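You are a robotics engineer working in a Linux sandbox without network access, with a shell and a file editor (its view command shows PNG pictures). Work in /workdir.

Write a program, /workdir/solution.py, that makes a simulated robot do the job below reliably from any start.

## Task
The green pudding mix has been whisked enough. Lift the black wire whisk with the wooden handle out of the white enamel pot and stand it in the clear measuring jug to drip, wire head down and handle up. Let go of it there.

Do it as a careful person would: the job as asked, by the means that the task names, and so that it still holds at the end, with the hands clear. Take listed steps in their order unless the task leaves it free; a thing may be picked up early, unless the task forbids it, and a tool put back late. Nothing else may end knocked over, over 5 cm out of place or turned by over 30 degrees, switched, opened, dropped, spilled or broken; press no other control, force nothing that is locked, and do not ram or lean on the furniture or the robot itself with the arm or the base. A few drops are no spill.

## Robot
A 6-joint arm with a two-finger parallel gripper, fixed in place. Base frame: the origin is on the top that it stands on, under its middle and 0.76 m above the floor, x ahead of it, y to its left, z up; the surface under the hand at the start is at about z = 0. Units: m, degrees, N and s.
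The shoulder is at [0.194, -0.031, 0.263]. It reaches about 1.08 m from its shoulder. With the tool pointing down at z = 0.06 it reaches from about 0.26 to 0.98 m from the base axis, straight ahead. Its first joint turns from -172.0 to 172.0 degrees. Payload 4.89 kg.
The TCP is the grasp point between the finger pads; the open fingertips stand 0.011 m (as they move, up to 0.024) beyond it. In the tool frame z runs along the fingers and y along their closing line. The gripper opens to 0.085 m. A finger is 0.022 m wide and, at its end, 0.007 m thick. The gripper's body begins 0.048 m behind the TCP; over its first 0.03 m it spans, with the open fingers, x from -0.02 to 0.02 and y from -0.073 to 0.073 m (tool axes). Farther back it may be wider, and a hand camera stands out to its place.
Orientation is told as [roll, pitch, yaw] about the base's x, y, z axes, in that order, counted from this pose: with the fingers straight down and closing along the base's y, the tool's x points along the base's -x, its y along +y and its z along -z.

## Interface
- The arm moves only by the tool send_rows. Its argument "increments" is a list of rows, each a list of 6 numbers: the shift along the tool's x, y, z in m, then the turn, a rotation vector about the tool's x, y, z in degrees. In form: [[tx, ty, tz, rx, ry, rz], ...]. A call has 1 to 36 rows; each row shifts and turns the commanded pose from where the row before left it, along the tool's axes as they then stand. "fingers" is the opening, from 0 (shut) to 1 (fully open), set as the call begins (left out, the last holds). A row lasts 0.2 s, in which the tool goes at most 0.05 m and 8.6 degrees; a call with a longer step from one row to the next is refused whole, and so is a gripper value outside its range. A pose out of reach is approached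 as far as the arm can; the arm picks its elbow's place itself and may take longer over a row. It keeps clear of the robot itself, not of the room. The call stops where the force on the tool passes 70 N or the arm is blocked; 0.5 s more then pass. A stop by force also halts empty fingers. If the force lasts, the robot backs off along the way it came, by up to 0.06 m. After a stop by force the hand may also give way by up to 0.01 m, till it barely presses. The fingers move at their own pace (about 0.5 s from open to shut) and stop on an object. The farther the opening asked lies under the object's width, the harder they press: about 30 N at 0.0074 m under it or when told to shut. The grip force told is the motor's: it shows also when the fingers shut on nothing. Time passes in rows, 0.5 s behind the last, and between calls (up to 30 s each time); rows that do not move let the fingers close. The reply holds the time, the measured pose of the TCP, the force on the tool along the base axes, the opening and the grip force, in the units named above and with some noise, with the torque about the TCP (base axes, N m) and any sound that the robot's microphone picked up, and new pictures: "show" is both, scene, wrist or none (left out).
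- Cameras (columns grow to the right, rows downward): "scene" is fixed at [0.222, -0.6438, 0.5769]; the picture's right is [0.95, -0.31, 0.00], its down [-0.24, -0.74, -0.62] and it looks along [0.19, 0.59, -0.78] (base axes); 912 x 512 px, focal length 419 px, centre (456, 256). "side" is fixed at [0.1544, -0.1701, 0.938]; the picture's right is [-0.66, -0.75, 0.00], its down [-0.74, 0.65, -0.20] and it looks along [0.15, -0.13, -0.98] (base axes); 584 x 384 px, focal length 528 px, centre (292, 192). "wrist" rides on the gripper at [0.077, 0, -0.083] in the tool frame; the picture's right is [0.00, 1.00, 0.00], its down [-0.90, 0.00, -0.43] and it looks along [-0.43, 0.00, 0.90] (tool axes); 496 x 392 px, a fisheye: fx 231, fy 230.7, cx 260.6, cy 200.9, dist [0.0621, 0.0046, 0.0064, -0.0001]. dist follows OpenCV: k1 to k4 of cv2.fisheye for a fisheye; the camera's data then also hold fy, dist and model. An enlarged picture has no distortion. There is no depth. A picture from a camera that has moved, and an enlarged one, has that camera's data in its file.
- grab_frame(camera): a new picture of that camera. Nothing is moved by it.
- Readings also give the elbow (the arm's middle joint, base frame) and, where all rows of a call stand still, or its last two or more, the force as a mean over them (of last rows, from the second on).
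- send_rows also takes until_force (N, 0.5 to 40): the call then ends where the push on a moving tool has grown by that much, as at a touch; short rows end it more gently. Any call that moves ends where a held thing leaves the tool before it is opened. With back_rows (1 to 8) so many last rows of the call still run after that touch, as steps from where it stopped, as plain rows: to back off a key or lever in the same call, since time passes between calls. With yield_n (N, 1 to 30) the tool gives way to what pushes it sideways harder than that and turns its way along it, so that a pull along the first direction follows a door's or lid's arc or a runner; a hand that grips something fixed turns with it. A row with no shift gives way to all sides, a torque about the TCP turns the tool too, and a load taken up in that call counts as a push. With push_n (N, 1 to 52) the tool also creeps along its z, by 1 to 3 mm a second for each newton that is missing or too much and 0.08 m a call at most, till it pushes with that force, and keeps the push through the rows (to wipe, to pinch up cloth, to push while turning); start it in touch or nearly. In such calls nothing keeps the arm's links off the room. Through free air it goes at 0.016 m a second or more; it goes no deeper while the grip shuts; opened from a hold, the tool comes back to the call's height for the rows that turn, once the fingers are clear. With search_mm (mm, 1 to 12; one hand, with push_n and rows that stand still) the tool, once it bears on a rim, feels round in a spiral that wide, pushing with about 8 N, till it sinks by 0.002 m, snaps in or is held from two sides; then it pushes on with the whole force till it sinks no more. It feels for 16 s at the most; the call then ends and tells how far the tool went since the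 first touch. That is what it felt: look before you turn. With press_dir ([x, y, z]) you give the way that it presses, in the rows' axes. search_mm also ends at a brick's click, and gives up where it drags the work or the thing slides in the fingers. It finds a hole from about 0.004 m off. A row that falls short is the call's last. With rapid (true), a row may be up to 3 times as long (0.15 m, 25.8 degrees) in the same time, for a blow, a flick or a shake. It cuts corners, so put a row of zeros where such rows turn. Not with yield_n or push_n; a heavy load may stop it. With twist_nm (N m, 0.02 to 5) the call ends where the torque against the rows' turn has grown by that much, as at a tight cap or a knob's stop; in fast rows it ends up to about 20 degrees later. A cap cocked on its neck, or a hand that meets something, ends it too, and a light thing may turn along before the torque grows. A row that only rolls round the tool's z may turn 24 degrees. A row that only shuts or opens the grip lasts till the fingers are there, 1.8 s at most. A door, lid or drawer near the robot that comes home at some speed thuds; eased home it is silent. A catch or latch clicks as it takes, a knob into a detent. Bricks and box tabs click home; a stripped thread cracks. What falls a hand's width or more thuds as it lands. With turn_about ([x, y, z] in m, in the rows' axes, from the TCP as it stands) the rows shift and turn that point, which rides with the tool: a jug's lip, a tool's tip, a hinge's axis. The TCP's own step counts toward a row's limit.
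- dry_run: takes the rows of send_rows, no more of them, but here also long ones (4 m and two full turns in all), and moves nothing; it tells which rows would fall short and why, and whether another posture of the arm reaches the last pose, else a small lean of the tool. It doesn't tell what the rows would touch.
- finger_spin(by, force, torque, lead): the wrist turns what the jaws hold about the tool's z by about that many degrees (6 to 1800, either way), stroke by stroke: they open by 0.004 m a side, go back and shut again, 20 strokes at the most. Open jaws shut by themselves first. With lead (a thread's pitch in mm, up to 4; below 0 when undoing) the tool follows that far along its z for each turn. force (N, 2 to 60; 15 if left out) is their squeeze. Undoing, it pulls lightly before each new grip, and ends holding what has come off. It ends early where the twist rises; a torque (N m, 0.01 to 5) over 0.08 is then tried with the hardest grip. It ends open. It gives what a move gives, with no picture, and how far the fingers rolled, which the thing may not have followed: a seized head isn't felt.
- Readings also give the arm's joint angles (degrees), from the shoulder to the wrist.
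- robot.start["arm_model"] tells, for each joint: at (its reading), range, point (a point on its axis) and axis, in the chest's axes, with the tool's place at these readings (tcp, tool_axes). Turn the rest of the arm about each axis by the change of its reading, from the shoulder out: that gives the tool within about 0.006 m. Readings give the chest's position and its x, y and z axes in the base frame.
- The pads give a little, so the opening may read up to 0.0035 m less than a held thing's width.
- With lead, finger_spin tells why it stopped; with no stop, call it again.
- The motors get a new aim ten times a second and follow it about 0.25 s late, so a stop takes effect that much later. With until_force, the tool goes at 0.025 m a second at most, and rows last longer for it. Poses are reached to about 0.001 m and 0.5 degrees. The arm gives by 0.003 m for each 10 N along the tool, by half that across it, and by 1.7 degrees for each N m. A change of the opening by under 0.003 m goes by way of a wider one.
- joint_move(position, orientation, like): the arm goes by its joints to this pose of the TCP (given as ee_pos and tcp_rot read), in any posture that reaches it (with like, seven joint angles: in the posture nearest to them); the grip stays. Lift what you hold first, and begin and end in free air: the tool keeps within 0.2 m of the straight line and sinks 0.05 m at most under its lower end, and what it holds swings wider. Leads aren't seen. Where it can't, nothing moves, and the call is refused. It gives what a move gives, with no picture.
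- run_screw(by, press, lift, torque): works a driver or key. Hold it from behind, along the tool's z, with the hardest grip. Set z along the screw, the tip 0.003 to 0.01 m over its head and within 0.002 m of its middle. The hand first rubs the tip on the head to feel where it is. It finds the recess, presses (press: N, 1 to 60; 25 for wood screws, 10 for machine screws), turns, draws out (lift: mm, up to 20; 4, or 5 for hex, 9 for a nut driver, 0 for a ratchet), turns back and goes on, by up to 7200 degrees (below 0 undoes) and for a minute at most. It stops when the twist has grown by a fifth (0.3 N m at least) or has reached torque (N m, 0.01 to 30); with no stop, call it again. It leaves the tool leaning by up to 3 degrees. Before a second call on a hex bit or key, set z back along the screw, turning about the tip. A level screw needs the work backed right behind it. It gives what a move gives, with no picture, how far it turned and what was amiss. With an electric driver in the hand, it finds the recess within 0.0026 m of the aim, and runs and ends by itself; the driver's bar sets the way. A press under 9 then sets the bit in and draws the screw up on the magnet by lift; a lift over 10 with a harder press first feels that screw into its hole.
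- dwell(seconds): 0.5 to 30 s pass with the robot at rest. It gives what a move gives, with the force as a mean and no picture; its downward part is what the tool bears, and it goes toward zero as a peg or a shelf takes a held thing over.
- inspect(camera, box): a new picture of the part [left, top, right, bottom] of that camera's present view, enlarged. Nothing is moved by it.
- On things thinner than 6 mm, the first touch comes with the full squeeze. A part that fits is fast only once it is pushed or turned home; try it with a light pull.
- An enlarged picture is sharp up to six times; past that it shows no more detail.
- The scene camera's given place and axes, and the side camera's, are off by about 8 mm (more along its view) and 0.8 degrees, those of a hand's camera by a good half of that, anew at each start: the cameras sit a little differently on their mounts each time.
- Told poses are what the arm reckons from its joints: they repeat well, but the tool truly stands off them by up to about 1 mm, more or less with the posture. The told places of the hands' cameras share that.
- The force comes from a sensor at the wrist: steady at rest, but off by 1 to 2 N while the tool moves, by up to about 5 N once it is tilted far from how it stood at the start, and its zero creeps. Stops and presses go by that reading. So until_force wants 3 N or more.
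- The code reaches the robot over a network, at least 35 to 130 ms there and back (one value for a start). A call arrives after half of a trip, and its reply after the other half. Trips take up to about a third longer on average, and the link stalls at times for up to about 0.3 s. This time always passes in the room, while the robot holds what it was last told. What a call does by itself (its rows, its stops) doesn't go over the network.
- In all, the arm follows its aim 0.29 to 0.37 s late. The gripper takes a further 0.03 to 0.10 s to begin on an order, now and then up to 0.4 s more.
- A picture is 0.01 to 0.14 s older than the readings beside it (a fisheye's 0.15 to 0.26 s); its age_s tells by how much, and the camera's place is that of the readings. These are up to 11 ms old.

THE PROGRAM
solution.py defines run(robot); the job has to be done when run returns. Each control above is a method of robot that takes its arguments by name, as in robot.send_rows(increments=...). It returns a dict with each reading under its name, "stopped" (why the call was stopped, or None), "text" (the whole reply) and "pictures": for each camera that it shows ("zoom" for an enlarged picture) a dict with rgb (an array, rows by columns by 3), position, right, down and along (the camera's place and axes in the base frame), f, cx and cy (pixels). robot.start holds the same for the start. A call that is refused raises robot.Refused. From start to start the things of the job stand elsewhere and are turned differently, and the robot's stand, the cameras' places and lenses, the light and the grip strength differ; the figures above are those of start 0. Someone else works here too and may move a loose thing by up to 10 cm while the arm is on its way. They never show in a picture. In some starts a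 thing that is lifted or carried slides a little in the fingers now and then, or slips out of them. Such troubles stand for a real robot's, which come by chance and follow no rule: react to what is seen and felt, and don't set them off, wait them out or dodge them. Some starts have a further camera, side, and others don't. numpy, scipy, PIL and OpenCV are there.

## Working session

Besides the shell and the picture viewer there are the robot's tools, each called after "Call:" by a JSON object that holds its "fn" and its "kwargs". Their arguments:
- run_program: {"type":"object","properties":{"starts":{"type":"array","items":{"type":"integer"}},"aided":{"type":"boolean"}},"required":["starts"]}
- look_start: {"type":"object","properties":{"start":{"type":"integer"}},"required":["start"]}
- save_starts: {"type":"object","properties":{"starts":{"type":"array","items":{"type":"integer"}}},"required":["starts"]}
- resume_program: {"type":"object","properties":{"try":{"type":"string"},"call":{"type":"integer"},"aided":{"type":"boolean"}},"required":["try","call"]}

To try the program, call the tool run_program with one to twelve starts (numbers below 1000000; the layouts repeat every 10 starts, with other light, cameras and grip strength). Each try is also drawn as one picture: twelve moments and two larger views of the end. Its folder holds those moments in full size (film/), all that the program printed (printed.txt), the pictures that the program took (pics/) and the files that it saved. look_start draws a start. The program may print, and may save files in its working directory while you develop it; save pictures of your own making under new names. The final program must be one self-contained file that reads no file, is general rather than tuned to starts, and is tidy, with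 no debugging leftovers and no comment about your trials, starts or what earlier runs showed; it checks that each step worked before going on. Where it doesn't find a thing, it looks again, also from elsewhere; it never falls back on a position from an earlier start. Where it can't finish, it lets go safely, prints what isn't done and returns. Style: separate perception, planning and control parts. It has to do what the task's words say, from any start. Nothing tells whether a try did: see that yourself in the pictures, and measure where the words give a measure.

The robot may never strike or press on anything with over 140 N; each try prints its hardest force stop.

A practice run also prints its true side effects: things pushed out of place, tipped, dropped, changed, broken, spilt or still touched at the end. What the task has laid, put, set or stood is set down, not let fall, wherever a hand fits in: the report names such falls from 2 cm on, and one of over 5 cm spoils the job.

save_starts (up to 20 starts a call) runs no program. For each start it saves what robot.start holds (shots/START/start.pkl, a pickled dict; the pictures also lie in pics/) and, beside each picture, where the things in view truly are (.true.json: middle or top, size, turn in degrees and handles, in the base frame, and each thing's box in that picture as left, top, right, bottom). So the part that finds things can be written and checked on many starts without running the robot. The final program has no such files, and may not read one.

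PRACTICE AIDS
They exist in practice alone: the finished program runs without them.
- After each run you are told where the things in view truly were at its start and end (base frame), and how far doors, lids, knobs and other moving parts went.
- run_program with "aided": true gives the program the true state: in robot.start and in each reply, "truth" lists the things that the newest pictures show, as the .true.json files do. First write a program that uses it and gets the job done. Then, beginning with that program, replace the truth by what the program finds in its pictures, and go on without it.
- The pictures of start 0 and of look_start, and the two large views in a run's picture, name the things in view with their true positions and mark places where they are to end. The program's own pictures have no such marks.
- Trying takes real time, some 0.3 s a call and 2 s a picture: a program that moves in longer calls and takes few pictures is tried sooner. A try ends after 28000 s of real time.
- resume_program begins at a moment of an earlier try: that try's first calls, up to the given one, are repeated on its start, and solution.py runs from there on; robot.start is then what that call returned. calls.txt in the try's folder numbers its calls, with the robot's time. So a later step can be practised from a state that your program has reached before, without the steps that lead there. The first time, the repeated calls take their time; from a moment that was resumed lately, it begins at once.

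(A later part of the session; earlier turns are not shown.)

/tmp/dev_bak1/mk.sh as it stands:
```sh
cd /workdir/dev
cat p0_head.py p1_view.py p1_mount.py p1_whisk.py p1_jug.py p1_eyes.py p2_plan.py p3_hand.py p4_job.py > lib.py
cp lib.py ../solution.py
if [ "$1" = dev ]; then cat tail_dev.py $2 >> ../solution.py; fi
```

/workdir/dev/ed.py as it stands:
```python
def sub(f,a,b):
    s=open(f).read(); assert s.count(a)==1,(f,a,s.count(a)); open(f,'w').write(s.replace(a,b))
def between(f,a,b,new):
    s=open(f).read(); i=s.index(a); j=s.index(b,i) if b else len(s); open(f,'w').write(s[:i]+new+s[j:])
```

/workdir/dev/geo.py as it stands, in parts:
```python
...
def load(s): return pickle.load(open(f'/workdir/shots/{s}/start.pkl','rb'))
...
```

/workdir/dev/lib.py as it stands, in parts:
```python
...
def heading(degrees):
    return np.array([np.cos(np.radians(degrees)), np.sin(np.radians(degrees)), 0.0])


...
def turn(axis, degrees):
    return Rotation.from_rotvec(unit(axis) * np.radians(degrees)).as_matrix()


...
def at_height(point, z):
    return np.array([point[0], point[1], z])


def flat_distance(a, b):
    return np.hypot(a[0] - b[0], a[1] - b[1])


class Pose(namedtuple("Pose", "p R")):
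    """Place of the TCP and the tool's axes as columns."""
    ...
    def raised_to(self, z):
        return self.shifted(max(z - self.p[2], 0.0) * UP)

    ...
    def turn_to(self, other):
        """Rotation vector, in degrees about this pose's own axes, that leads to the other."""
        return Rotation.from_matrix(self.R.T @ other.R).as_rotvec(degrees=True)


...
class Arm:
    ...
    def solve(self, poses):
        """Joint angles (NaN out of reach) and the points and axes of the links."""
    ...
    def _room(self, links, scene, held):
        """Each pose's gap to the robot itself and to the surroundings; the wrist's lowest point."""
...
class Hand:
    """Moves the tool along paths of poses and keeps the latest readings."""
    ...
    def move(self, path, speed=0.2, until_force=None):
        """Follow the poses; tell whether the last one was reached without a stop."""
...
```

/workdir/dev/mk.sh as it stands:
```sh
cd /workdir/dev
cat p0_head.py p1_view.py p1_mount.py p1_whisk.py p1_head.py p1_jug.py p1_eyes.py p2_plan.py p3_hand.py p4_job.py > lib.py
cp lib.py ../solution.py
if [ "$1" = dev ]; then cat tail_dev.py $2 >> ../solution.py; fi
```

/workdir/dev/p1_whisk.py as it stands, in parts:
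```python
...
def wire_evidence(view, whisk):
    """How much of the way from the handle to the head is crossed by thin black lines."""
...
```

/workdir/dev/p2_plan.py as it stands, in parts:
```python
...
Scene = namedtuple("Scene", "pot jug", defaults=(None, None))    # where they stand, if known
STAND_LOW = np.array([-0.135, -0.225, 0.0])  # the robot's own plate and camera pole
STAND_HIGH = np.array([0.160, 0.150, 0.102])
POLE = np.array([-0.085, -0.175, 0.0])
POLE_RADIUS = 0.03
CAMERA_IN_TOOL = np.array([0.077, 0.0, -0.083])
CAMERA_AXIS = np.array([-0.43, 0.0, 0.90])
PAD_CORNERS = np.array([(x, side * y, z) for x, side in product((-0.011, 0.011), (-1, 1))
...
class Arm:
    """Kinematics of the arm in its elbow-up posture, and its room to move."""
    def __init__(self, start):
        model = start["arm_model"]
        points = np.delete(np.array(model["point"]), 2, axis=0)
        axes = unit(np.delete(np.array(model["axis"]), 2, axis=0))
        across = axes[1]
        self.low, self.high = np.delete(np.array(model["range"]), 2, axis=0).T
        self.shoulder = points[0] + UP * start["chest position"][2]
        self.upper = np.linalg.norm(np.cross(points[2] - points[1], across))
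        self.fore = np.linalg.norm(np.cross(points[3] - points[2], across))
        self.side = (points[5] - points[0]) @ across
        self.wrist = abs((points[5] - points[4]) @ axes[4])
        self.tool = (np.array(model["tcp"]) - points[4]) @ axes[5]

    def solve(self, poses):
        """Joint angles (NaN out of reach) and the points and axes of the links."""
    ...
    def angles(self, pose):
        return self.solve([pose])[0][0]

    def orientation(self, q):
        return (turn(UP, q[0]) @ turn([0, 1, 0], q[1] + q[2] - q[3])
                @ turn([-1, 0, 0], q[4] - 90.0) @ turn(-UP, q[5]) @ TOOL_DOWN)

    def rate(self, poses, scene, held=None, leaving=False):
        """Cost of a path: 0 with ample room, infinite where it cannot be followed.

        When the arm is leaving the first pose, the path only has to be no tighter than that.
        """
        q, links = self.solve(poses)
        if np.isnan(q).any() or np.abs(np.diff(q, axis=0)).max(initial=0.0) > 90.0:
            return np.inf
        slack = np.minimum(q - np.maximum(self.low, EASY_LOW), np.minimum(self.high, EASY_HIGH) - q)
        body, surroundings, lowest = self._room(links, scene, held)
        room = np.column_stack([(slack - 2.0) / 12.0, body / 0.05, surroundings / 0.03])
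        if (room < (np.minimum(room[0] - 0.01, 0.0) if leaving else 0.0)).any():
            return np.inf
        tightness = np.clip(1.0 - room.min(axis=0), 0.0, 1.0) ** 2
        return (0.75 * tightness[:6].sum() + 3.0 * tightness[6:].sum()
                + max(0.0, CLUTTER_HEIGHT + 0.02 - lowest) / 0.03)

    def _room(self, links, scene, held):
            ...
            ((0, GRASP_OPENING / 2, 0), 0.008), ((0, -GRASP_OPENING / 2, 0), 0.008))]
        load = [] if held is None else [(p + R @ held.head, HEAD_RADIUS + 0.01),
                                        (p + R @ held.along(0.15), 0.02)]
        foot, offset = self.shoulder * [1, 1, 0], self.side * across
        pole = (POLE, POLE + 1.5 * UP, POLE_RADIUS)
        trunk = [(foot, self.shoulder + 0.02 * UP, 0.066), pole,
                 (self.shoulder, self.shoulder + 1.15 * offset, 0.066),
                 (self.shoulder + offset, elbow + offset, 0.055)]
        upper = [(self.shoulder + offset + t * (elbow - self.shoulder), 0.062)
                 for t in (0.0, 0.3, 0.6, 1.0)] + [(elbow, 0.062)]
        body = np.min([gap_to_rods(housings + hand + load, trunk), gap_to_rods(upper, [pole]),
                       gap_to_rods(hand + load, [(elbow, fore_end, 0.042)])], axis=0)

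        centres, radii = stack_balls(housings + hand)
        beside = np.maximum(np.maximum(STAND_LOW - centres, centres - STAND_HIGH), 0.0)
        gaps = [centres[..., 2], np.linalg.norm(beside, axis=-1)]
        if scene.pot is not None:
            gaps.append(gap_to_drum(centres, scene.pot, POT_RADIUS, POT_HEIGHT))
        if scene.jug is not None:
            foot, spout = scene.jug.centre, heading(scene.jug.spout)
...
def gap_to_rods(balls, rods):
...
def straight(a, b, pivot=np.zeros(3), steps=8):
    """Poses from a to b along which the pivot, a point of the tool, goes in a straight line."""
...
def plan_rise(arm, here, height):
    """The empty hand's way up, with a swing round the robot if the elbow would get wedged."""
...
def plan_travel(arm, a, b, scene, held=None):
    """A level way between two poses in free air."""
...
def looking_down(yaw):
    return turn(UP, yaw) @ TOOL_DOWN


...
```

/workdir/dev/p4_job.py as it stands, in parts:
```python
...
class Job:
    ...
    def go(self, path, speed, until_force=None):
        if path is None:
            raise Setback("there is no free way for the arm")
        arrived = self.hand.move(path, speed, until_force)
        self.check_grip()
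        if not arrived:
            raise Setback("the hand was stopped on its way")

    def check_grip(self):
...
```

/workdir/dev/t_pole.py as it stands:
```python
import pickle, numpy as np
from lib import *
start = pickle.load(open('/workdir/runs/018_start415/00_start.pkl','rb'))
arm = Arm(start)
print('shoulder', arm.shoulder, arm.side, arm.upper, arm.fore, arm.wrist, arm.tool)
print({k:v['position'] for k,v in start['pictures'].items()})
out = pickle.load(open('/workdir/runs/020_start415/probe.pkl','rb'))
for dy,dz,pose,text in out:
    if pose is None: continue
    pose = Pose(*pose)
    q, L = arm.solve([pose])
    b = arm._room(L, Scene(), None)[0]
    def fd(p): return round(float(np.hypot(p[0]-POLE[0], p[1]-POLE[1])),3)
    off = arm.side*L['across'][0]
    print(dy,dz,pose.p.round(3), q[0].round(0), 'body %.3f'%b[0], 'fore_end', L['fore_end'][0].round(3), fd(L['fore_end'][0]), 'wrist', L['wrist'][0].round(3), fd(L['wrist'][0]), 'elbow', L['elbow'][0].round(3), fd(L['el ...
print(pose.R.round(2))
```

View /workdir/runs/020_start415/film.png

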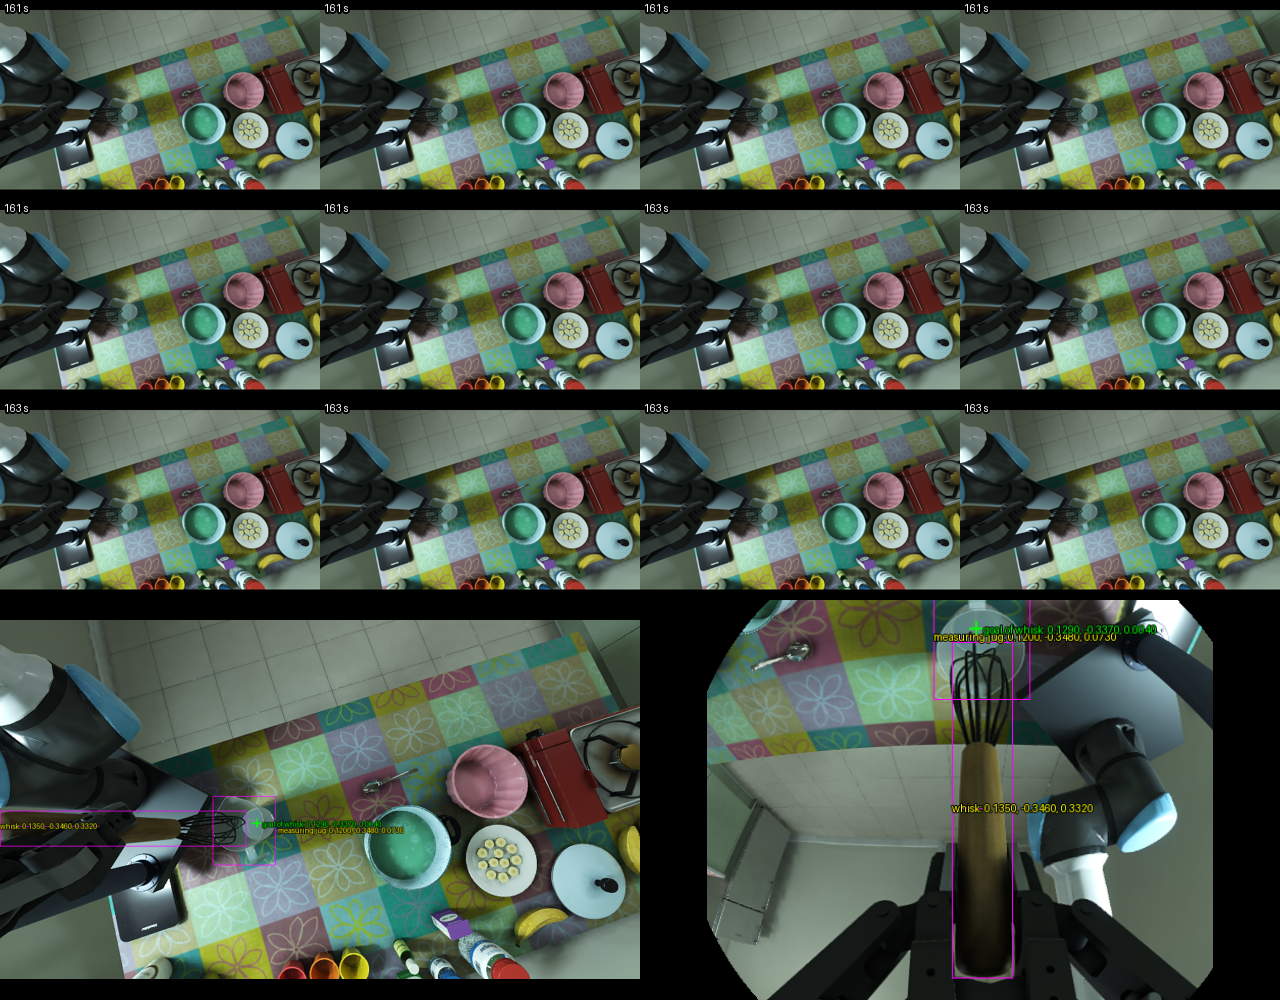

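```bash
cd /workdir/dev; python3 - <<'EOF'
from ed import *
sub('p2_plan.py', '''        upper = [(self.shoulder + offset + t * (elbow - self.shoulder), 0.062)
                 for t in (0.0, 0.3, 0.6, 1.0)] + [(elbow, 0.062)]
        body = np.min([gap_to_rods(housings + hand + load, trunk), gap_to_rods(upper, [pole]),
''', '''        limbs = [(self.shoulder + offset + t * (elbow - self.shoulder), 0.062) for t in (0, 0.3, 0.6, 1)]
        limbs += [(elbow + t * (fore_end - elbow), 0.034) for t in np.linspace(0.1, 0.8, 8)]
        limbs += [(elbow, 0.062), (elbow + 0.89 * (fore_end - elbow), 0.07)]
        body = np.min([gap_to_rods(housings + hand + load, trunk), gap_to_rods(limbs, [pole]),
''')
EOF
sh mk.sh; python3 t_pole.py | cut -c1-90 | awk 'NR>2' | head -40
cat > x_dry2.py <<'EOF'


def run(robot):
    import pickle
    hand = Hand(robot); arm = Arm(robot.start)
    hand.move(plan_rise(arm, hand.aim, 0.32), 0.1)
    here = hand.aim
    rng = np.random.default_rng(int(abs(here.p[0]) * 1e4))
    def dry(path):
        rows = [[*map(float, a.R.T @ (b.p - a.p)), *map(float, a.turn_to(b))] for a, b in zip([here] + path, path)]
        return robot.dry_run(increments=rows)
    out = []; n = 0
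    while n < 400:
        near = rng.random() < 0.75
        b, r = (rng.uniform(-125, -30), rng.uniform(0.25, 0.6)) if near else (rng.uniform(-125, 60), rng.uniform(0.25, 0.85))
        p = at_height(r * heading(b), rng.uniform(0.05, 0.52))
        yaw = rng.uniform(-180, 180)
        R = turn(heading(yaw + 90 + rng.normal() * 30), rng.uniform(-5, 50)) @ looking_down(yaw)
        goal = Pose(p, R)
        cost = arm.rate([goal], Scene())
        if not np.isfinite(cost) or (cost < 0.3 and rng.random() < 0.8): continue
        above = goal.raised_to(0.3)
        c, way = plan_travel(arm, here, above, Scene())
        if way is None: continue
        path = way[1:] + straight(above, goal, steps=3)[1:]
        if not np.isfinite(arm.rate(path, Scene())): continue
        n += 1
        try:
            reply = dry(path)
        except robot.Refused as e:
            print('refused', e); continue
        if n == 1: print(reply)
        out.append(([tuple(x) for x in path], reply['text']))
    print(len(out), sum('short' in t for _, t in out))
    pickle.dump((robot.start['arm_model'], robot.start['chest position'], out), open("probe.pkl", "wb"))
EOF
cat lib.py x_dry2.py > ../solution.py
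```

```text
0.0 -0.2 [ 0.117 -0.344  0.244] [-112.   -4.  122.   91.   79. -159.] body -0.005 fore_end
0.0 -0.15 [ 0.123 -0.344  0.294] [-111.   -7.  117.   83.   79. -158.] body -0.004 fore_en
0.0 -0.1 [ 0.129 -0.344  0.344] [-110.   -9.  111.   75.   79. -157.] body -0.002 fore_end
0.0 -0.05 [ 0.129 -0.344  0.394] [-110.  -10.  104.   68.   79. -157.] body -0.002 fore_en
0.0 0.0 [ 0.129 -0.344  0.444] [-110.  -10.   97.   60.   79. -157.] body -0.002 fore_end 
0.0 0.05 [ 0.129 -0.344  0.494] [-110.   -9.   89.   53.   79. -157.] body -0.002 fore_end
0.0 0.1 [ 0.123 -0.344  0.544] [-111.   -8.   80.   46.   79. -158.] body -0.004 fore_end 
0.0 0.15 [ 0.195 -0.344  0.594] [-101.   -5.   71.   41.   75. -149.] body 0.035 fore_end 
-0.05 -0.2 [ 0.063 -0.394  0.244] [-115.    4.  114.   91.   81. -162.] body -0.006 fore_e
-0.05 -0.15 [ 0.063 -0.394  0.294] [-115.    1.  109.   83.   81. -162.] body -0.007 fore_
-0.05 -0.1 [ 0.063 -0.394  0.344] [-115.   -1.  103.   75.   81. -162.] body -0.008 fore_e
-0.05 -0.05 [ 0.063 -0.394  0.394] [-115.   -2.   97.   68.   81. -162.] body -0.008 fore_
-0.05 0.0 [ 0.063 -0.394  0.444] [-115.   -2.   90.   60.   81. -162.] body -0.008 fore_en
-0.05 0.05 [ 0.063 -0.394  0.494] [-115.   -1.   82.   53.   81. -162.] body -0.008 fore_e
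-0.05 0.1 [ 0.063 -0.394  0.544] [-115.    0.   73.   46.   81. -162.] body -0.008 fore_en
-0.05 0.15 [ 0.141 -0.394  0.594] [-106.    2.   64.   40.   77. -154.] body 0.028 fore_en
-0.1 -0.2 [ 0.039 -0.444  0.244] [-115.   11.  106.   89.   81. -162.] body -0.008 fore_en
-0.1 -0.15 [ 0.039 -0.444  0.294] [-115.    9.  101.   82.   81. -162.] body -0.007 fore_e
-0.1 -0.1 [ 0.039 -0.444  0.344] [-115.    7.   96.   75.   81. -162.] body -0.005 fore_en
-0.1 -0.05 [ 0.039 -0.444  0.394] [-115.    6.   89.   67.   81. -162.] body -0.006 fore_e
-0.1 0.0 [ 0.039 -0.444  0.444] [-115.    5.   82.   60.   81. -162.] body -0.006 fore_end
-0.1 0.05 [ 0.039 -0.444  0.494] [-115.    6.   74.   53.   81. -162.] body -0.005 fore_en
-0.1 0.1 [ 0.045 -0.444  0.544] [-115.    8.   65.   45.   81. -162.] body -0.004 fore_end
-0.1 0.15 [ 0.045 -0.444  0.594] [-115.   11.   54.   37.   81. -162.] body -0.006 fore_en
0.04 -0.2 [ 0.159 -0.304  0.244] [-108.  -10.  127.   91.   78. -155.] body -0.011 fore_en
0.04 -0.15 [ 0.165 -0.304  0.294] [-107.  -13.  122.   83.   77. -154.] body -0.008 fore_e
0.04 -0.1 [ 0.165 -0.304  0.344] [-107.  -15.  116.   75.   77. -154.] body -0.008 fore_en
0.04 -0.05 [ 0.165 -0.304  0.394] [-107.  -16.  109.   67.   77. -154.] body -0.009 fore_e
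0.04 0.0 [ 0.165 -0.304  0.444] [-107.  -16.  102.   60.   77. -154.] body -0.009 fore_end
0.04 0.05 [ 0.165 -0.304  0.494] [-107.  -15.   94.   53.   77. -154.] body -0.008 fore_en
0.04 0.1 [ 0.165 -0.304  0.544] [-107.  -13.   85.   46.   77. -154.] body -0.008 fore_end
0.04 0.15 [ 0.195 -0.304  0.594] [-102.  -10.   75.   40.   75. -150.] body 0.011 fore_end
[[-0.63 -0.7   0.34]
 [-0.61  0.71  0.35]
 [-0.48  0.01 -0.88]]
```

Call:
{"fn": "run_program", "kwargs": {"starts": [0,415]}}

```text
start 0: the program ran to its end; ended at 37 s after 401 calls; force stops 0; side effects: none; picture: runs/021_start0/film.png
truly, at the start (base frame, m): whisk middle [0.326, -0.075, 0.083], turned -112.0 degrees; jug top [0.242, -0.437, 0.004], turned -94.0 degrees; measuring jug middle [0.241, -0.452, 0.073], turned -94.0 degrees; kitchen scale middle [0.24, -0.735, 0.009], turned -90.0 degrees; kitchen scale tare button middle [0.154, -0.79, 0.019], slid to -0.0 (shut 0.0, open 0.002)
truly, at the end (base frame, m): whisk middle [0.326, -0.075, 0.083], turned -112.0 degrees; jug top [0.242, -0.437, 0.004], turned -94.0 degrees; measuring jug middle [0.241, -0.452, 0.073], turned -94.0 degrees; kitchen scale middle [0.24, -0.735, 0.009], turned -90.0 degrees
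truly, parts that move: kitchen scale tare button slides from 0 (shut) to 2 (open) mm: -0 at the start, -0 to -0 on the way, -0 at the end
{'stopped': None, 'text': 'every row is in reach', 'every row is in reach': '', 'pictures': {}}
400 8

start 415: the program ran to its end; ended at 22 s after 401 calls; force stops 0; side effects: none; picture: runs/021_start415/film.png
truly, at the start (base frame, m): whisk middle [0.234, -0.695, 0.083], turned 113.0 degrees; jug top [0.129, -0.337, 0.004], turned -130.0 degrees; measuring jug middle [0.12, -0.348, 0.073], turned -130.0 degrees; spoon middle [0.433, -0.638, 0.009], turned 138.0 degrees
truly, at the end (base frame, m): whisk middle [0.234, -0.695, 0.083], turned 113.0 degrees; jug top [0.129, -0.337, 0.004], turned -130.0 degrees; measuring jug middle [0.12, -0.348, 0.073], turned -130.0 degrees; spoon middle [0.433, -0.638, 0.009], turned 138.0 degrees
{'stopped': None, 'text': "would fall short: row 16 (row 16: the arm would meet the robot's body; short by 0.018 m and 5.0 degrees; another posture of the arm reaches the last pose)", 'would fall short': "row 16 (row 16: the arm would meet the robot's body; short by 0.018 m and 5.0 degrees; another posture of the arm reaches the last pose)", 'pictures': {}}
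400 11
```

```bash
cd /workdir/dev; cat > t_pole2.py <<'EOF'
import pickle, numpy as np, re, sys, glob
from lib import *
for d in sorted(glob.glob('/workdir/runs/%s_*' % sys.argv[1])):
    model, chest, out = pickle.load(open(d + '/probe.pkl','rb'))
    arm = Arm({'arm_model': model, 'chest position': chest})
    for path, text in out:
        if 'short' not in text: continue
        path = [Pose(*p) for p in path]
        first = int(re.search(r'row (\d+)', text).group(1))
        pose = path[first-1]
        q, L = arm.solve([pose])
        b, s, _ = arm._room(L, Scene(), None)
        print(first, len(path), pose.p.round(3), q[0].round(0), 'body %.3f sur %.3f'%(b[0], s[0]), 'fe', L['fore_end'][0].round(2), 'rate %.1f' % arm.rate(path, Scene()), text[text.find('('):][:95])
EOF
python3 t_pole2.py 021
```

```text
16 19 [ 0.287 -0.04   0.3  ] [-75. -35. 134.  66.  72.  36.] body 0.024 sur 0.218 fe [ 0.1  -0.14  0.55] rate 2.4 (row 16: the arm would meet the robot's body; short by 0.007 m and 2.0 degrees; no clear postur
19 19 [ 0.125 -0.235  0.111] [-79.  -1. 155. 149. 118. -73.] body 0.037 sur 0.000 fe [ 0.09 -0.16  0.33] rate 3.8 (row 19: the arm would meet the robot's body; short by 0.011 m and 0.0 degrees; no clear postur
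15 19 [-0.003 -0.542  0.361] [-109.   21.   75.   72.   94.   40.] body 0.010 sur 0.345 fe [-0.12 -0.51  0.62] rate 2.9 (row 15: the arm would meet the robot's body; short by 0.012 m and 13.0 degrees; another postur
15 19 [-0.105 -0.562  0.388] [-112.   15.   82.   92.  109. -103.] body 0.007 sur 0.376 fe [-0.13 -0.47  0.62] rate 2.4 (row 15: the arm would meet the robot's body; short by 0.015 m and 1.0 degrees; another posture
19 19 [ 0.195 -0.205  0.079] [-84.  10. 141. 119.  95.   7.] body 0.081 sur 0.001 fe [ 0.09 -0.26  0.34] rate 3.1 (row 19: the arm would meet the robot's body; short by 0.034 m and 0.0 degrees; no clear postur
14 19 [-0.026 -0.492  0.328] [-111.   17.   86.   76.  100.   -8.] body 0.012 sur 0.317 fe [-0.12 -0.47  0.59] rate 2.2 (row 14: the arm would meet the robot's body; short by 0.008 m and 6.0 degrees; another posture
16 19 [ 0.139 -0.434  0.322] [-112.   -6.  114.   95.   65.   84.] body 0.000 sur 0.283 fe [-0.06 -0.31  0.56] rate 3.0 (row 16: the arm would meet the robot's body; short by 0.001 m and 3.0 degrees; no clear postur
17 19 [-0.006 -0.613  0.269] [-109.   19.   94.  113.   90.  -43.] body 0.016 sur 0.260 fe [-0.1  -0.47  0.51] rate 2.9 (row 17: the arm would meet the robot's body; short by 0.032 m and 0.0 degrees; another posture
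16 19 [-0.011 -0.555  0.319] [-113.   16.   89.   91.   86.   22.] body 0.002 sur 0.310 fe [-0.13 -0.45  0.58] rate 2.8 (row 16: the arm would meet the robot's body; short by 0.018 m and 5.0 degrees; another posture
16 19 [-0.006 -0.588  0.441] [-111.   16.   71.   79.   87.  -20.] body 0.012 sur 0.431 fe [-0.12 -0.47  0.69] rate 1.7 (row 16: the arm would meet the robot's body; short by 0.008 m and 1.0 degrees; another posture
13 19 [ 0.055 -0.317  0.304] [-120.  -35.  138.  112.   85.   93.] body 0.010 sur 0.202 fe [-0.01 -0.12  0.53] rate 3.5 (row 13: the arm would meet the robot's body; short by 0.014 m and 9.0 degrees; no clear postur
17 19 [ 0.082 -0.474  0.263] [-112.   15.   99.   82.   74.  -18.] body 0.004 sur 0.245 fe [-0.12 -0.44  0.51] rate 2.5 (row 17: the arm would meet the robot's body; short by 0.029 m and 0.0 degrees; no clear postur
12 19 [ 0.064 -0.29   0.45 ] [-116.  -34.  113.   82.   91.  -11.] body 0.001 sur 0.346 fe [-0.   -0.14  0.69] rate 3.2 (row 12: the arm would meet the robot's body; short by 0.006 m and 2.0 degrees; another posture
16 19 [0.267 0.073 0.355] [-58. -37. 129.  48.  71.  22.] body 0.032 sur 0.258 fe [ 0.13 -0.11  0.59] rate 1.1 (row 16: the arm would meet the robot's body; short by 0.015 m and 4.0 degrees; no clear postur
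19 19 [ 0.098 -0.491  0.116] [-111.   20.  120.  127.   71.   45.] body 0.007 sur 0.106 fe [-0.08 -0.37  0.36] rate 2.2 (row 19: the arm would meet the robot's body; short by 0.031 m and 0.0 degrees; no clear postur
18 19 [-0.029 -0.55   0.199] [-113.   15.  112.  132.   90.    3.] body 0.003 sur 0.191 fe [-0.1  -0.39  0.43] rate 2.8 (row 18: the arm would meet the robot's body; short by 0.009 m and 0.0 degrees; no clear postur
19 19 [ 0.275 -0.288  0.127] [ -60.   27.  160.  222.  112. -140.] body 0.015 sur 0.075 fe [ 0.13 -0.13  0.25] rate 3.3 (row 19: the arm would meet the robot's body; short by 0.052 m and 0.0 degrees; another posture
19 19 [ 0.005 -0.453  0.149] [-112.   18.  114.  113.   94.  -29.] body 0.005 sur 0.139 fe [-0.1  -0.39  0.41] rate 2.4 (row 19: the arm would meet the robot's body; short by 0.023 m and 0.0 degrees; no clear postur
17 19 [-0.129 -0.52   0.271] [-109.   19.  100.  111.  125. -115.] body 0.015 sur 0.253 fe [-0.1  -0.45  0.48] rate 3.0 (row 17: the arm would meet the robot's body; short by 0.022 m and 0.0 degrees; no clear postur
```

```bash
cd /workdir/dev; python3 - <<'EOF'
from ed import *
sub('p2_plan.py', '''        limbs += [(elbow + t * (fore_end - elbow), 0.034) for t in np.linspace(0.1, 0.8, 8)]
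        limbs += [(elbow, 0.062), (elbow + 0.89 * (fore_end - elbow), 0.07)]
''', '''        limbs += [(elbow + t / 10 * (fore_end - elbow), radius) for t, radius in enumerate(FOREARM_RADII)]
''')
sub('p2_plan.py', '''POLE_RADIUS = 0.03
''', '''POLE_RADIUS = 0.03
FOREARM_RADII = (0.08, 0.066, 0.056, 0.045, 0.04, 0.04, 0.04, 0.04, 0.05, 0.072)
''')
sub('p2_plan.py', '''        self.tool = (np.array(model["tcp"]) - points[4]) @ axes[5]
''', '''        self.tool = (np.array(model["tcp"]) - points[4]) @ axes[5]
        self.avoided = []
''')
sub('p2_plan.py', '''    def orientation(self, q):
''', '''    def avoid(self, pose):
        """Make paths dearer that come near a pose which the arm failed to get to."""
        self.avoided.append(self.angles(pose))

    def orientation(self, q):
''')
sub('p2_plan.py', '''        return (0.75 * tightness[:6].sum() + 3.0 * tightness[6:].sum()
''', '''        nearness = [1.0 - np.abs(q - angles).max(axis=1).min() / 25.0 for angles in self.avoided]
        return (0.75 * tightness[:6].sum() + 3.0 * tightness[6:].sum() + 2.0 * np.fmax(nearness, 0.0).sum()
''')
sub('p4_job.py', '''        if not arrived:
            raise Setback''', '''        if not arrived:
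            self.arm.avoid(path[-1])
            raise Setback''')
EOF
sh mk.sh; python3 t_pole2.py 021 | cut -c1-120; cat t_plan2.py
```

```text
16 19 [ 0.287 -0.04   0.3  ] [-75. -35. 134.  66.  72.  36.] body 0.024 sur 0.218 fe [ 0.1  -0.14  0.55] rate 2.4 (row 1
19 19 [ 0.125 -0.235  0.111] [-79.  -1. 155. 149. 118. -73.] body 0.037 sur 0.000 fe [ 0.09 -0.16  0.33] rate 3.8 (row 1
15 19 [-0.003 -0.542  0.361] [-109.   21.   75.   72.   94.   40.] body -0.013 sur 0.345 fe [-0.12 -0.51  0.62] rate inf
15 19 [-0.105 -0.562  0.388] [-112.   15.   82.   92.  109. -103.] body -0.012 sur 0.376 fe [-0.13 -0.47  0.62] rate inf
19 19 [ 0.195 -0.205  0.079] [-84.  10. 141. 119.  95.   7.] body 0.072 sur 0.001 fe [ 0.09 -0.26  0.34] rate 3.1 (row 1
14 19 [-0.026 -0.492  0.328] [-111.   17.   86.   76.  100.   -8.] body -0.010 sur 0.317 fe [-0.12 -0.47  0.59] rate inf
16 19 [ 0.139 -0.434  0.322] [-112.   -6.  114.   95.   65.   84.] body -0.001 sur 0.283 fe [-0.06 -0.31  0.56] rate inf
17 19 [-0.006 -0.613  0.269] [-109.   19.   94.  113.   90.  -43.] body -0.008 sur 0.260 fe [-0.1  -0.47  0.51] rate inf
16 19 [-0.011 -0.555  0.319] [-113.   16.   89.   91.   86.   22.] body -0.016 sur 0.310 fe [-0.13 -0.45  0.58] rate inf
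16 19 [-0.006 -0.588  0.441] [-111.   16.   71.   79.   87.  -20.] body -0.010 sur 0.431 fe [-0.12 -0.47  0.69] rate inf
13 19 [ 0.055 -0.317  0.304] [-120.  -35.  138.  112.   85.   93.] body 0.010 sur 0.202 fe [-0.01 -0.12  0.53] rate 3.5 
17 19 [ 0.082 -0.474  0.263] [-112.   15.   99.   82.   74.  -18.] body -0.010 sur 0.245 fe [-0.12 -0.44  0.51] rate inf
12 19 [ 0.064 -0.29   0.45 ] [-116.  -34.  113.   82.   91.  -11.] body 0.001 sur 0.346 fe [-0.   -0.14  0.69] rate 3.2 
16 19 [0.267 0.073 0.355] [-58. -37. 129.  48.  71.  22.] body 0.032 sur 0.258 fe [ 0.13 -0.11  0.59] rate 1.1 (row 16: 
19 19 [ 0.098 -0.491  0.116] [-111.   20.  120.  127.   71.   45.] body -0.012 sur 0.106 fe [-0.08 -0.37  0.36] rate inf
18 19 [-0.029 -0.55   0.199] [-113.   15.  112.  132.   90.    3.] body -0.008 sur 0.191 fe [-0.1  -0.39  0.43] rate inf
19 19 [ 0.275 -0.288  0.127] [ -60.   27.  160.  222.  112. -140.] body 0.015 sur 0.075 fe [ 0.13 -0.13  0.25] rate 3.3 
19 19 [ 0.005 -0.453  0.149] [-112.   18.  114.  113.   94.  -29.] body -0.011 sur 0.139 fe [-0.1  -0.39  0.41] rate inf
17 19 [-0.129 -0.52   0.271] [-109.   19.  100.  111.  125. -115.] body -0.007 sur 0.253 fe [-0.1  -0.45  0.48] rate inf
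import sys,time,pickle,glob,os
from geo import load,truth
from lib import *
np.set_printoptions(precision=3,suppress=True,linewidth=200)
rng=np.random.default_rng(int(sys.argv[1])); AMP=float(sys.argv[2])
T={}
for s in sorted(int(x) for x in os.listdir('/workdir/shots')):
    th=truth(s)
    for k in ('whisk','jug'):
        if k in th: T.setdefault(s%10,{})[k]=th[k]
def chain(d,W,J):
    class R: start=d
    here=Hand(R).pose; arm=Arm(d); sc=Scene(None,None)
    here=plan_rise(arm,here,TRAVEL_HEIGHT)[-1]
    v=plan_view(arm,here,W.along(.1),VIEW_HEIGHT,sc,yaw=bearing(W.axis))
    if v is None: return 'view whisk'
    c0=arm.rate(v,sc,leaving=True)
    sc=Scene(at_height(W.head,0),None)
    v=plan_view(arm,v[-1],J.centre,VIEW_HEIGHT,sc)
    if v is None: return 'view jug'
    sc=sc._replace(jug=J)
    g=plan_grasp(arm,W,sc)
    if g is None: return 'grasp'
    ready=g.backed_off(APPROACH); above=Pose(at_height(ready.p,max(ready.p[2],.24)),ready.R)
    if plan_travel(arm,v[-1],above,sc)[1] is None: return 'travel'
    held=W.seen_from(g); c,l=plan_lift(arm,g,held,sc)
    if l is None: return 'lift'
    pl=plan_placing(arm,l[-1],held,sc)
    if pl[0] is None: return 'placing'
    return 'ok' if c0<2 else 'ok tight %.1f'%c0
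for s in sorted(int(x) for x in os.listdir('/workdir/shots')):
    d=load(s);th=T[s%10]
    w=th['whisk'];u=heading(w['yaw'])*np.cos(np.radians(25))+UP*np.sin(np.radians(25))
    W=Whisk(np.array(w['centre'])+.153*u,u);J=Jug(at_height(th['jug']['top'],0),th['jug']['yaw']+180)
    for _ in range(50):
        a,b=AMP*heading(rng.uniform(0,360)),AMP*heading(rng.uniform(0,360))
        if rng.random()<.5:a=0*a
        else:b=0*b
        W2=W._replace(butt=W.butt+a);J2=J._replace(centre=J.centre+b)
        beside=np.linalg.norm(np.maximum(np.maximum(STAND_LOW-J2.centre,J2.centre-STAND_HIGH),0)[:2])
        if flat_distance(W2.head,J2.centre)>.19 and flat_distance(W2.butt,J2.centre)>.08 and beside>.06:break
    t=time.time();r=chain(d,W2,J2)
    if r!='ok':print(s,r,W2.butt,J2.centre,a,b,'%.1fs'%(time.time()-t),flush=True)
```

```bash
cd /workdir/dev; sed -i 's/FOREARM_RADII = (0.08, 0.066, 0.056, 0.045, 0.04, 0.04, 0.04, 0.04, 0.05, 0.072)/FOREARM_RADII = (0.074, 0.06, 0.05, 0.04, 0.036, 0.036, 0.036, 0.036, 0.05, 0.071)/' p2_plan.py; sh mk.sh; python3 t_pole2.py 021 | cut -c60-120 | head -20; ls ../shots | wc -l; (time python3 t_plan2.py 0 0.0) 2>&1 | tail -12; (python3 t_plan2.py 1 0.1 > o1.txt &  python3 t_plan2.py 2 0.1 > o2.txt; wait); cat o1.txt o2.txt
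```

```text
] body 0.024 sur 0.218 fe [ 0.1  -0.14  0.55] rate 2.4 (row 1
] body 0.037 sur 0.000 fe [ 0.09 -0.16  0.33] rate 3.8 (row 1
   40.] body -0.007 sur 0.345 fe [-0.12 -0.51  0.62] rate inf
 -103.] body -0.006 sur 0.376 fe [-0.13 -0.47  0.62] rate inf
] body 0.078 sur 0.001 fe [ 0.09 -0.26  0.34] rate 3.0 (row 1
   -8.] body -0.004 sur 0.317 fe [-0.12 -0.47  0.59] rate inf
   84.] body -0.001 sur 0.283 fe [-0.06 -0.31  0.56] rate inf
  -43.] body -0.002 sur 0.260 fe [-0.1  -0.47  0.51] rate inf
   22.] body -0.010 sur 0.310 fe [-0.13 -0.45  0.58] rate inf
  -20.] body -0.004 sur 0.431 fe [-0.12 -0.47  0.69] rate inf
   93.] body 0.010 sur 0.202 fe [-0.01 -0.12  0.53] rate 3.5 
  -18.] body -0.004 sur 0.245 fe [-0.12 -0.44  0.51] rate inf
  -11.] body 0.001 sur 0.346 fe [-0.   -0.14  0.69] rate 3.2 
ody 0.032 sur 0.258 fe [ 0.13 -0.11  0.59] rate 1.1 (row 16: 
   45.] body -0.006 sur 0.106 fe [-0.08 -0.37  0.36] rate inf
    3.] body -0.003 sur 0.191 fe [-0.1  -0.39  0.43] rate inf
 -140.] body 0.015 sur 0.075 fe [ 0.13 -0.13  0.25] rate 3.3 
  -29.] body -0.005 sur 0.139 fe [-0.1  -0.39  0.41] rate inf
 -115.] body -0.001 sur 0.253 fe [-0.1  -0.45  0.48] rate inf
40

real	0m21.975s
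user	0m22.018s
sys	0m0.088s
```

```bash
cd /workdir/dev; grep -n "check_result\|survey" ../runs/017_start322/dev.log ../runs/018_start456/dev.log | cut -c1-200 | tail -22; ls ../runs/017_start322 ../runs/018_start456 | grep check_result; cat t_st7.py | head -40
```

```text
../runs/017_start322/dev.log:9:05 survey_whisk 0.9s (('elev 24.1', [-2.2, 1.6, -3.4], ([0.517, 0.261, 0.083], -157.0, 25)), 'agree 0.84')
../runs/017_start322/dev.log:33:14 survey_whisk 1.8s (('elev -8.8', [-7.2, -2.8, 15.2], ([0.54, -0.019, 0.019], 157.0, 145)), 'agree 0.63')
../runs/017_start322/dev.log:62:24 survey_whisk 1.0s (('elev 26.6', [-0.1, 1.5, -0.6], ([0.531, 0.242, 0.08], -137.0, 137)), 'agree 0.90')
../runs/017_start322/dev.log:103:  move check_result 7 t 223.9 [0.244, 0.2917, 0.3637] F [-0.2, -0.7, -1.0] gap 0.0847  
../runs/017_start322/dev.log:104:35 survey_whisk 1.1s (('elev -59.9', [24.9, -83.9, 151.5], ([0.277, 0.262, 0.133], -74.0, 110)), 'agree 0.95')
../runs/017_start322/dev.log:110:40 survey_whisk 1.2s (('elev 58.1', [0.0, 1.3, -0.8], ([0.277, 0.262, 0.133], -74.0, 110)), 'agree 0.81')
../runs/018_start456/dev.log:9:05 survey_whisk 1.1s (('elev 24.0', [-1.0, 0.4, -2.9], ([0.672, 0.211, 0.083], -157.0, 25)), 'agree 0.90')
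../runs/018_start456/dev.log:32:15 survey_whisk 1.1s (('elev -52.8', [-8.1, -3.7, 12.6], ([0.632, 0.192, 0.116], -150.0, 48)), 'agree 0.59')
../runs/018_start456/dev.log:59:25 survey_whisk 1.4s (('elev 21.2', [-1.6, -0.8, -7.8], ([0.682, 0.182, 0.094], -140.0, 22)), 'agree 0.94')
../runs/018_start456/dev.log:103:  move check_result 7 t 206.6 [0.3825, 0.0622, 0.3594] F [-1.4, -0.1, 0.5] gap 0.085  
../runs/018_start456/dev.log:104:41 survey_whisk 0.9s (('elev -62.6', [-71.9, -40.2, 150.9], ([0.397, -0.014, 0.141], -150.0, 63)), 'agree 0.93')
../runs/018_start456/dev.log:110:46 survey_whisk 1.3s (('elev 62.1', [-0.2, 0.2, -3.0], ([0.397, -0.014, 0.141], -150.0, 63)), 'agree 0.90')
33_check_result_wrist.pkl
34_check_result_wrist.pkl
35_check_result_wrist.pkl
40_check_result_wrist.pkl
41_check_result_wrist.pkl
from t_st import *
for r in sorted(glob.glob('/workdir/runs/01[5-9]*')):
    fs=sorted(glob.glob(r+'/*check_result_wrist.pkl'))
    if len(fs)<2: continue
    a,b=[pickle.load(open(f,'rb')) for f in fs[-2:]]
    views=[vw(a),vw(b)]; jug=Jug(*a['state']['jug']); W=Whisk(*a['state']['whisk'])
    w=survey_whisk(views,settled_in(jug,bearing(W.axis))); t=b['known']['whisk']
    print(r[-12:],w and ('%.1f'%w.elevation,1e3*(w.along(.15)-t['centre']),'hov %.0f'%(1e3*w.hovering),'%.2f'%fit_handle(views,w,(0.0015,),True)[1],['%.2f'%wire_evidence(v,w) for v in views],'%.3f'%flat_distance(w.head,jug.centre)))
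```

```bash
cd /workdir/dev; python3 - <<'EOF'
from ed import *
between('p1_whisk.py', '''    scored = [(agreement * min(max(wire_evidence''', '''def track_whisk''', '''    scored = [(0.18, None)]
    for whisk, agreement in (fit_handle(views, guess) for guess in guesses):
        wires = min(max(wire_evidence(view, whisk) for view in views), 0.5)
        resting = np.interp(whisk.hovering, (-0.03, -0.02, 0.03, 0.12), (0.0, 1.0, 1.0, 0.6))
        scored.append((agreement * wires * resting, whisk))
    return max(scored, key=lambda option: option[0])[1]


''')
EOF
sh mk.sh; sed -i "s/for r in sorted(glob.glob('\/workdir\/runs\/01\[5-9\]\*')):/for r in sorted(glob.glob('\/workdir\/runs\/01[5-8]*')):/; s/fs\[-2:\]/fs[:2]/" t_st7.py; python3 t_st7.py
```

```text
s/015_start0 ('62.4', array([-2.6, -0. , -1.9]), 'hov -1', '0.83', ['0.75', '0.76'], '0.006')
s/015_start1 ('63.3', array([ 0.5, -0.5,  0. ]), 'hov 0', '0.96', ['0.87', '0.86'], '0.004')
s/015_start2 ('63.9', array([-2.9, -1.9,  1.8]), 'hov 0', '0.95', ['0.89', '0.89'], '0.004')
s/015_start3 ('63.2', array([-3.1, -2.3, -2.7]), 'hov -8', '0.77', ['0.81', '0.81'], '0.005')
s/015_start4 ('62.2', array([ 1. ,  1. , -2.2]), 'hov -1', '0.88', ['0.76', '0.74'], '0.007')
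s/015_start5 ('65.8', array([-1.5, -0.2,  1. ]), 'hov -2', '0.83', ['0.84', '0.85'], '0.001')
s/015_start6 ('67.8', array([-3.5, -0.3, -2.4]), 'hov -6', '0.91', ['0.82', '0.83'], '0.006')
s/015_start7 ('65.4', array([1.4, 3.3, 2. ]), 'hov -1', '0.78', ['0.77', '0.79'], '0.005')
s/015_start8 ('61.9', array([-2. ,  0.5,  1.7]), 'hov -4', '0.95', ['0.83', '0.83'], '0.010')
s/015_start9 ('63.9', array([ 1.1, -1.9, -6.4]), 'hov -7', '0.91', ['0.82', '0.82'], '0.002')
/016_start10 ('61.3', array([ 1.6,  1.2, -1.9]), 'hov 0', '0.83', ['0.86', '0.85'], '0.008')
/016_start11 ('64.2', array([-0.8, -1.5, -0.5]), 'hov -2', '0.92', ['0.86', '0.86'], '0.002')
/016_start12 ('66.1', array([-0.3, -1.1,  2. ]), 'hov -1', '0.91', ['0.87', '0.87'], '0.002')
/016_start13 ('61.4', array([-2.6,  1. ,  1.6]), 'hov 0', '0.94', ['0.84', '0.84'], '0.008')
/016_start14 ('61.5', array([ 0.9, -1.2, -2.6]), 'hov -2', '0.94', ['0.77', '0.76'], '0.006')
/016_start15 ('61.3', array([ 1.6,  0.9, -1.4]), 'hov -1', '0.87', ['0.68', '0.68'], '0.008')
/016_start16 ('71.5', array([-6.8, -0.8, -2.4]), 'hov -9', '0.85', ['0.81', '0.81'], '0.012')
/016_start18 ('72.5', array([-1.6, -1.1, -0.1]), 'hov -2', '0.86', ['0.85', '0.86'], '0.012')
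/016_start19 ('64.4', array([ 0.9, -2. , -5. ]), 'hov -7', '0.94', ['0.77', '0.77'], '0.003')
s/016_start7 ('58.2', array([ 3.2,  1.2, -0.5]), 'hov -0', '0.92', ['0.75', '0.75'], '0.014')
017_start311 ('65.0', array([-0.1, -0.4,  3.8]), 'hov 1', '0.97', ['0.80', '0.80'], '0.006')
017_start322 ('61.3', array([-0.1,  3.1,  5.7]), 'hov -0', '0.87', ['0.85', '0.84'], '0.008')
017_start357 ('61.6', array([-0.7,  0. , -0.6]), 'hov -1', '0.97', ['0.78', '0.77'], '0.007')
018_start208 ('58.6', array([ 1.5,  2.3, -1.8]), 'hov -5', '0.79', ['0.84', '0.83'], '0.011')
018_start304 ('63.6', array([-1.5,  3.6,  0.6]), 'hov -1', '0.81', ['0.83', '0.78'], '0.003')
018_start330 ('63.0', array([-3. , -1.2, -4.4]), 'hov -4', '0.81', ['0.69', '0.78'], '0.001')
018_start363 ('57.9', array([-2.9, -1.2, -3.7]), 'hov -3', '0.57', ['0.69', '0.61'], '0.012')
018_start456 ('62.0', array([-1.6, -0.4, -3.5]), 'hov -2', '0.90', ['0.84', '0.86'], '0.006')
018_start561 ('58.9', array([-2.8,  1.5, -0.2]), 'hov -1', '0.78', ['0.80', '0.84'], '0.011')
```

```bash
cd /workdir/dev; cat > x_move.py <<'EOF'
import os
_number = int(os.getcwd().split('start')[-1])
_rng = np.random.default_rng(_number)
_kind = _number // 10 % 10 % 6
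_size = (0.1, 0.06, 0.03)[_number // 100 % 3]
_state = dict(done=False, n=0)
def _ok_jug(job, c):
    beside = np.linalg.norm(np.maximum(np.maximum(STAND_LOW - c, c - STAND_HIGH), 0)[:2])
    return beside > 0.07 and flat_distance(c, job.pot) > 0.19
def _shift(job, what):
    _state['done'] = True
    for _ in range(100):
        d = _size * heading(_rng.uniform(0, 360))
        if what == 'whisk' or _ok_jug(job, job.jug.centre + d): break
    print('shift', what, _kind, d.round(3))
    if what == 'whisk': job.whisk = job.whisk._replace(butt=job.whisk.butt + d)
    else: job.jug = job.jug._replace(centre=job.jug.centre + d)
def _after(name, what, nth=1, cond=lambda job: True):
    f = getattr(Job, name)
    def g(self, *a, **k):
        out = f(self, *a, **k)
        if not _state['done'] and cond(self):
            _state['n'] += 1
            if _state['n'] >= nth: _shift(self, what)
        return out
    setattr(Job, name, g)
[lambda: _after('find_jug', 'whisk'), lambda: _after('approach_whisk', 'whisk'), lambda: _after('find_jug', 'jug'),
 lambda: _after('pick_up', 'jug'), lambda: _after('bring_to_jug', 'jug'),
 lambda: _after('jug_has_moved', 'jug', 1, lambda job: job.held is not None)][_kind]()
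EOF
sh mk.sh dev x_move.py; echo ok
```

```text
ok
```

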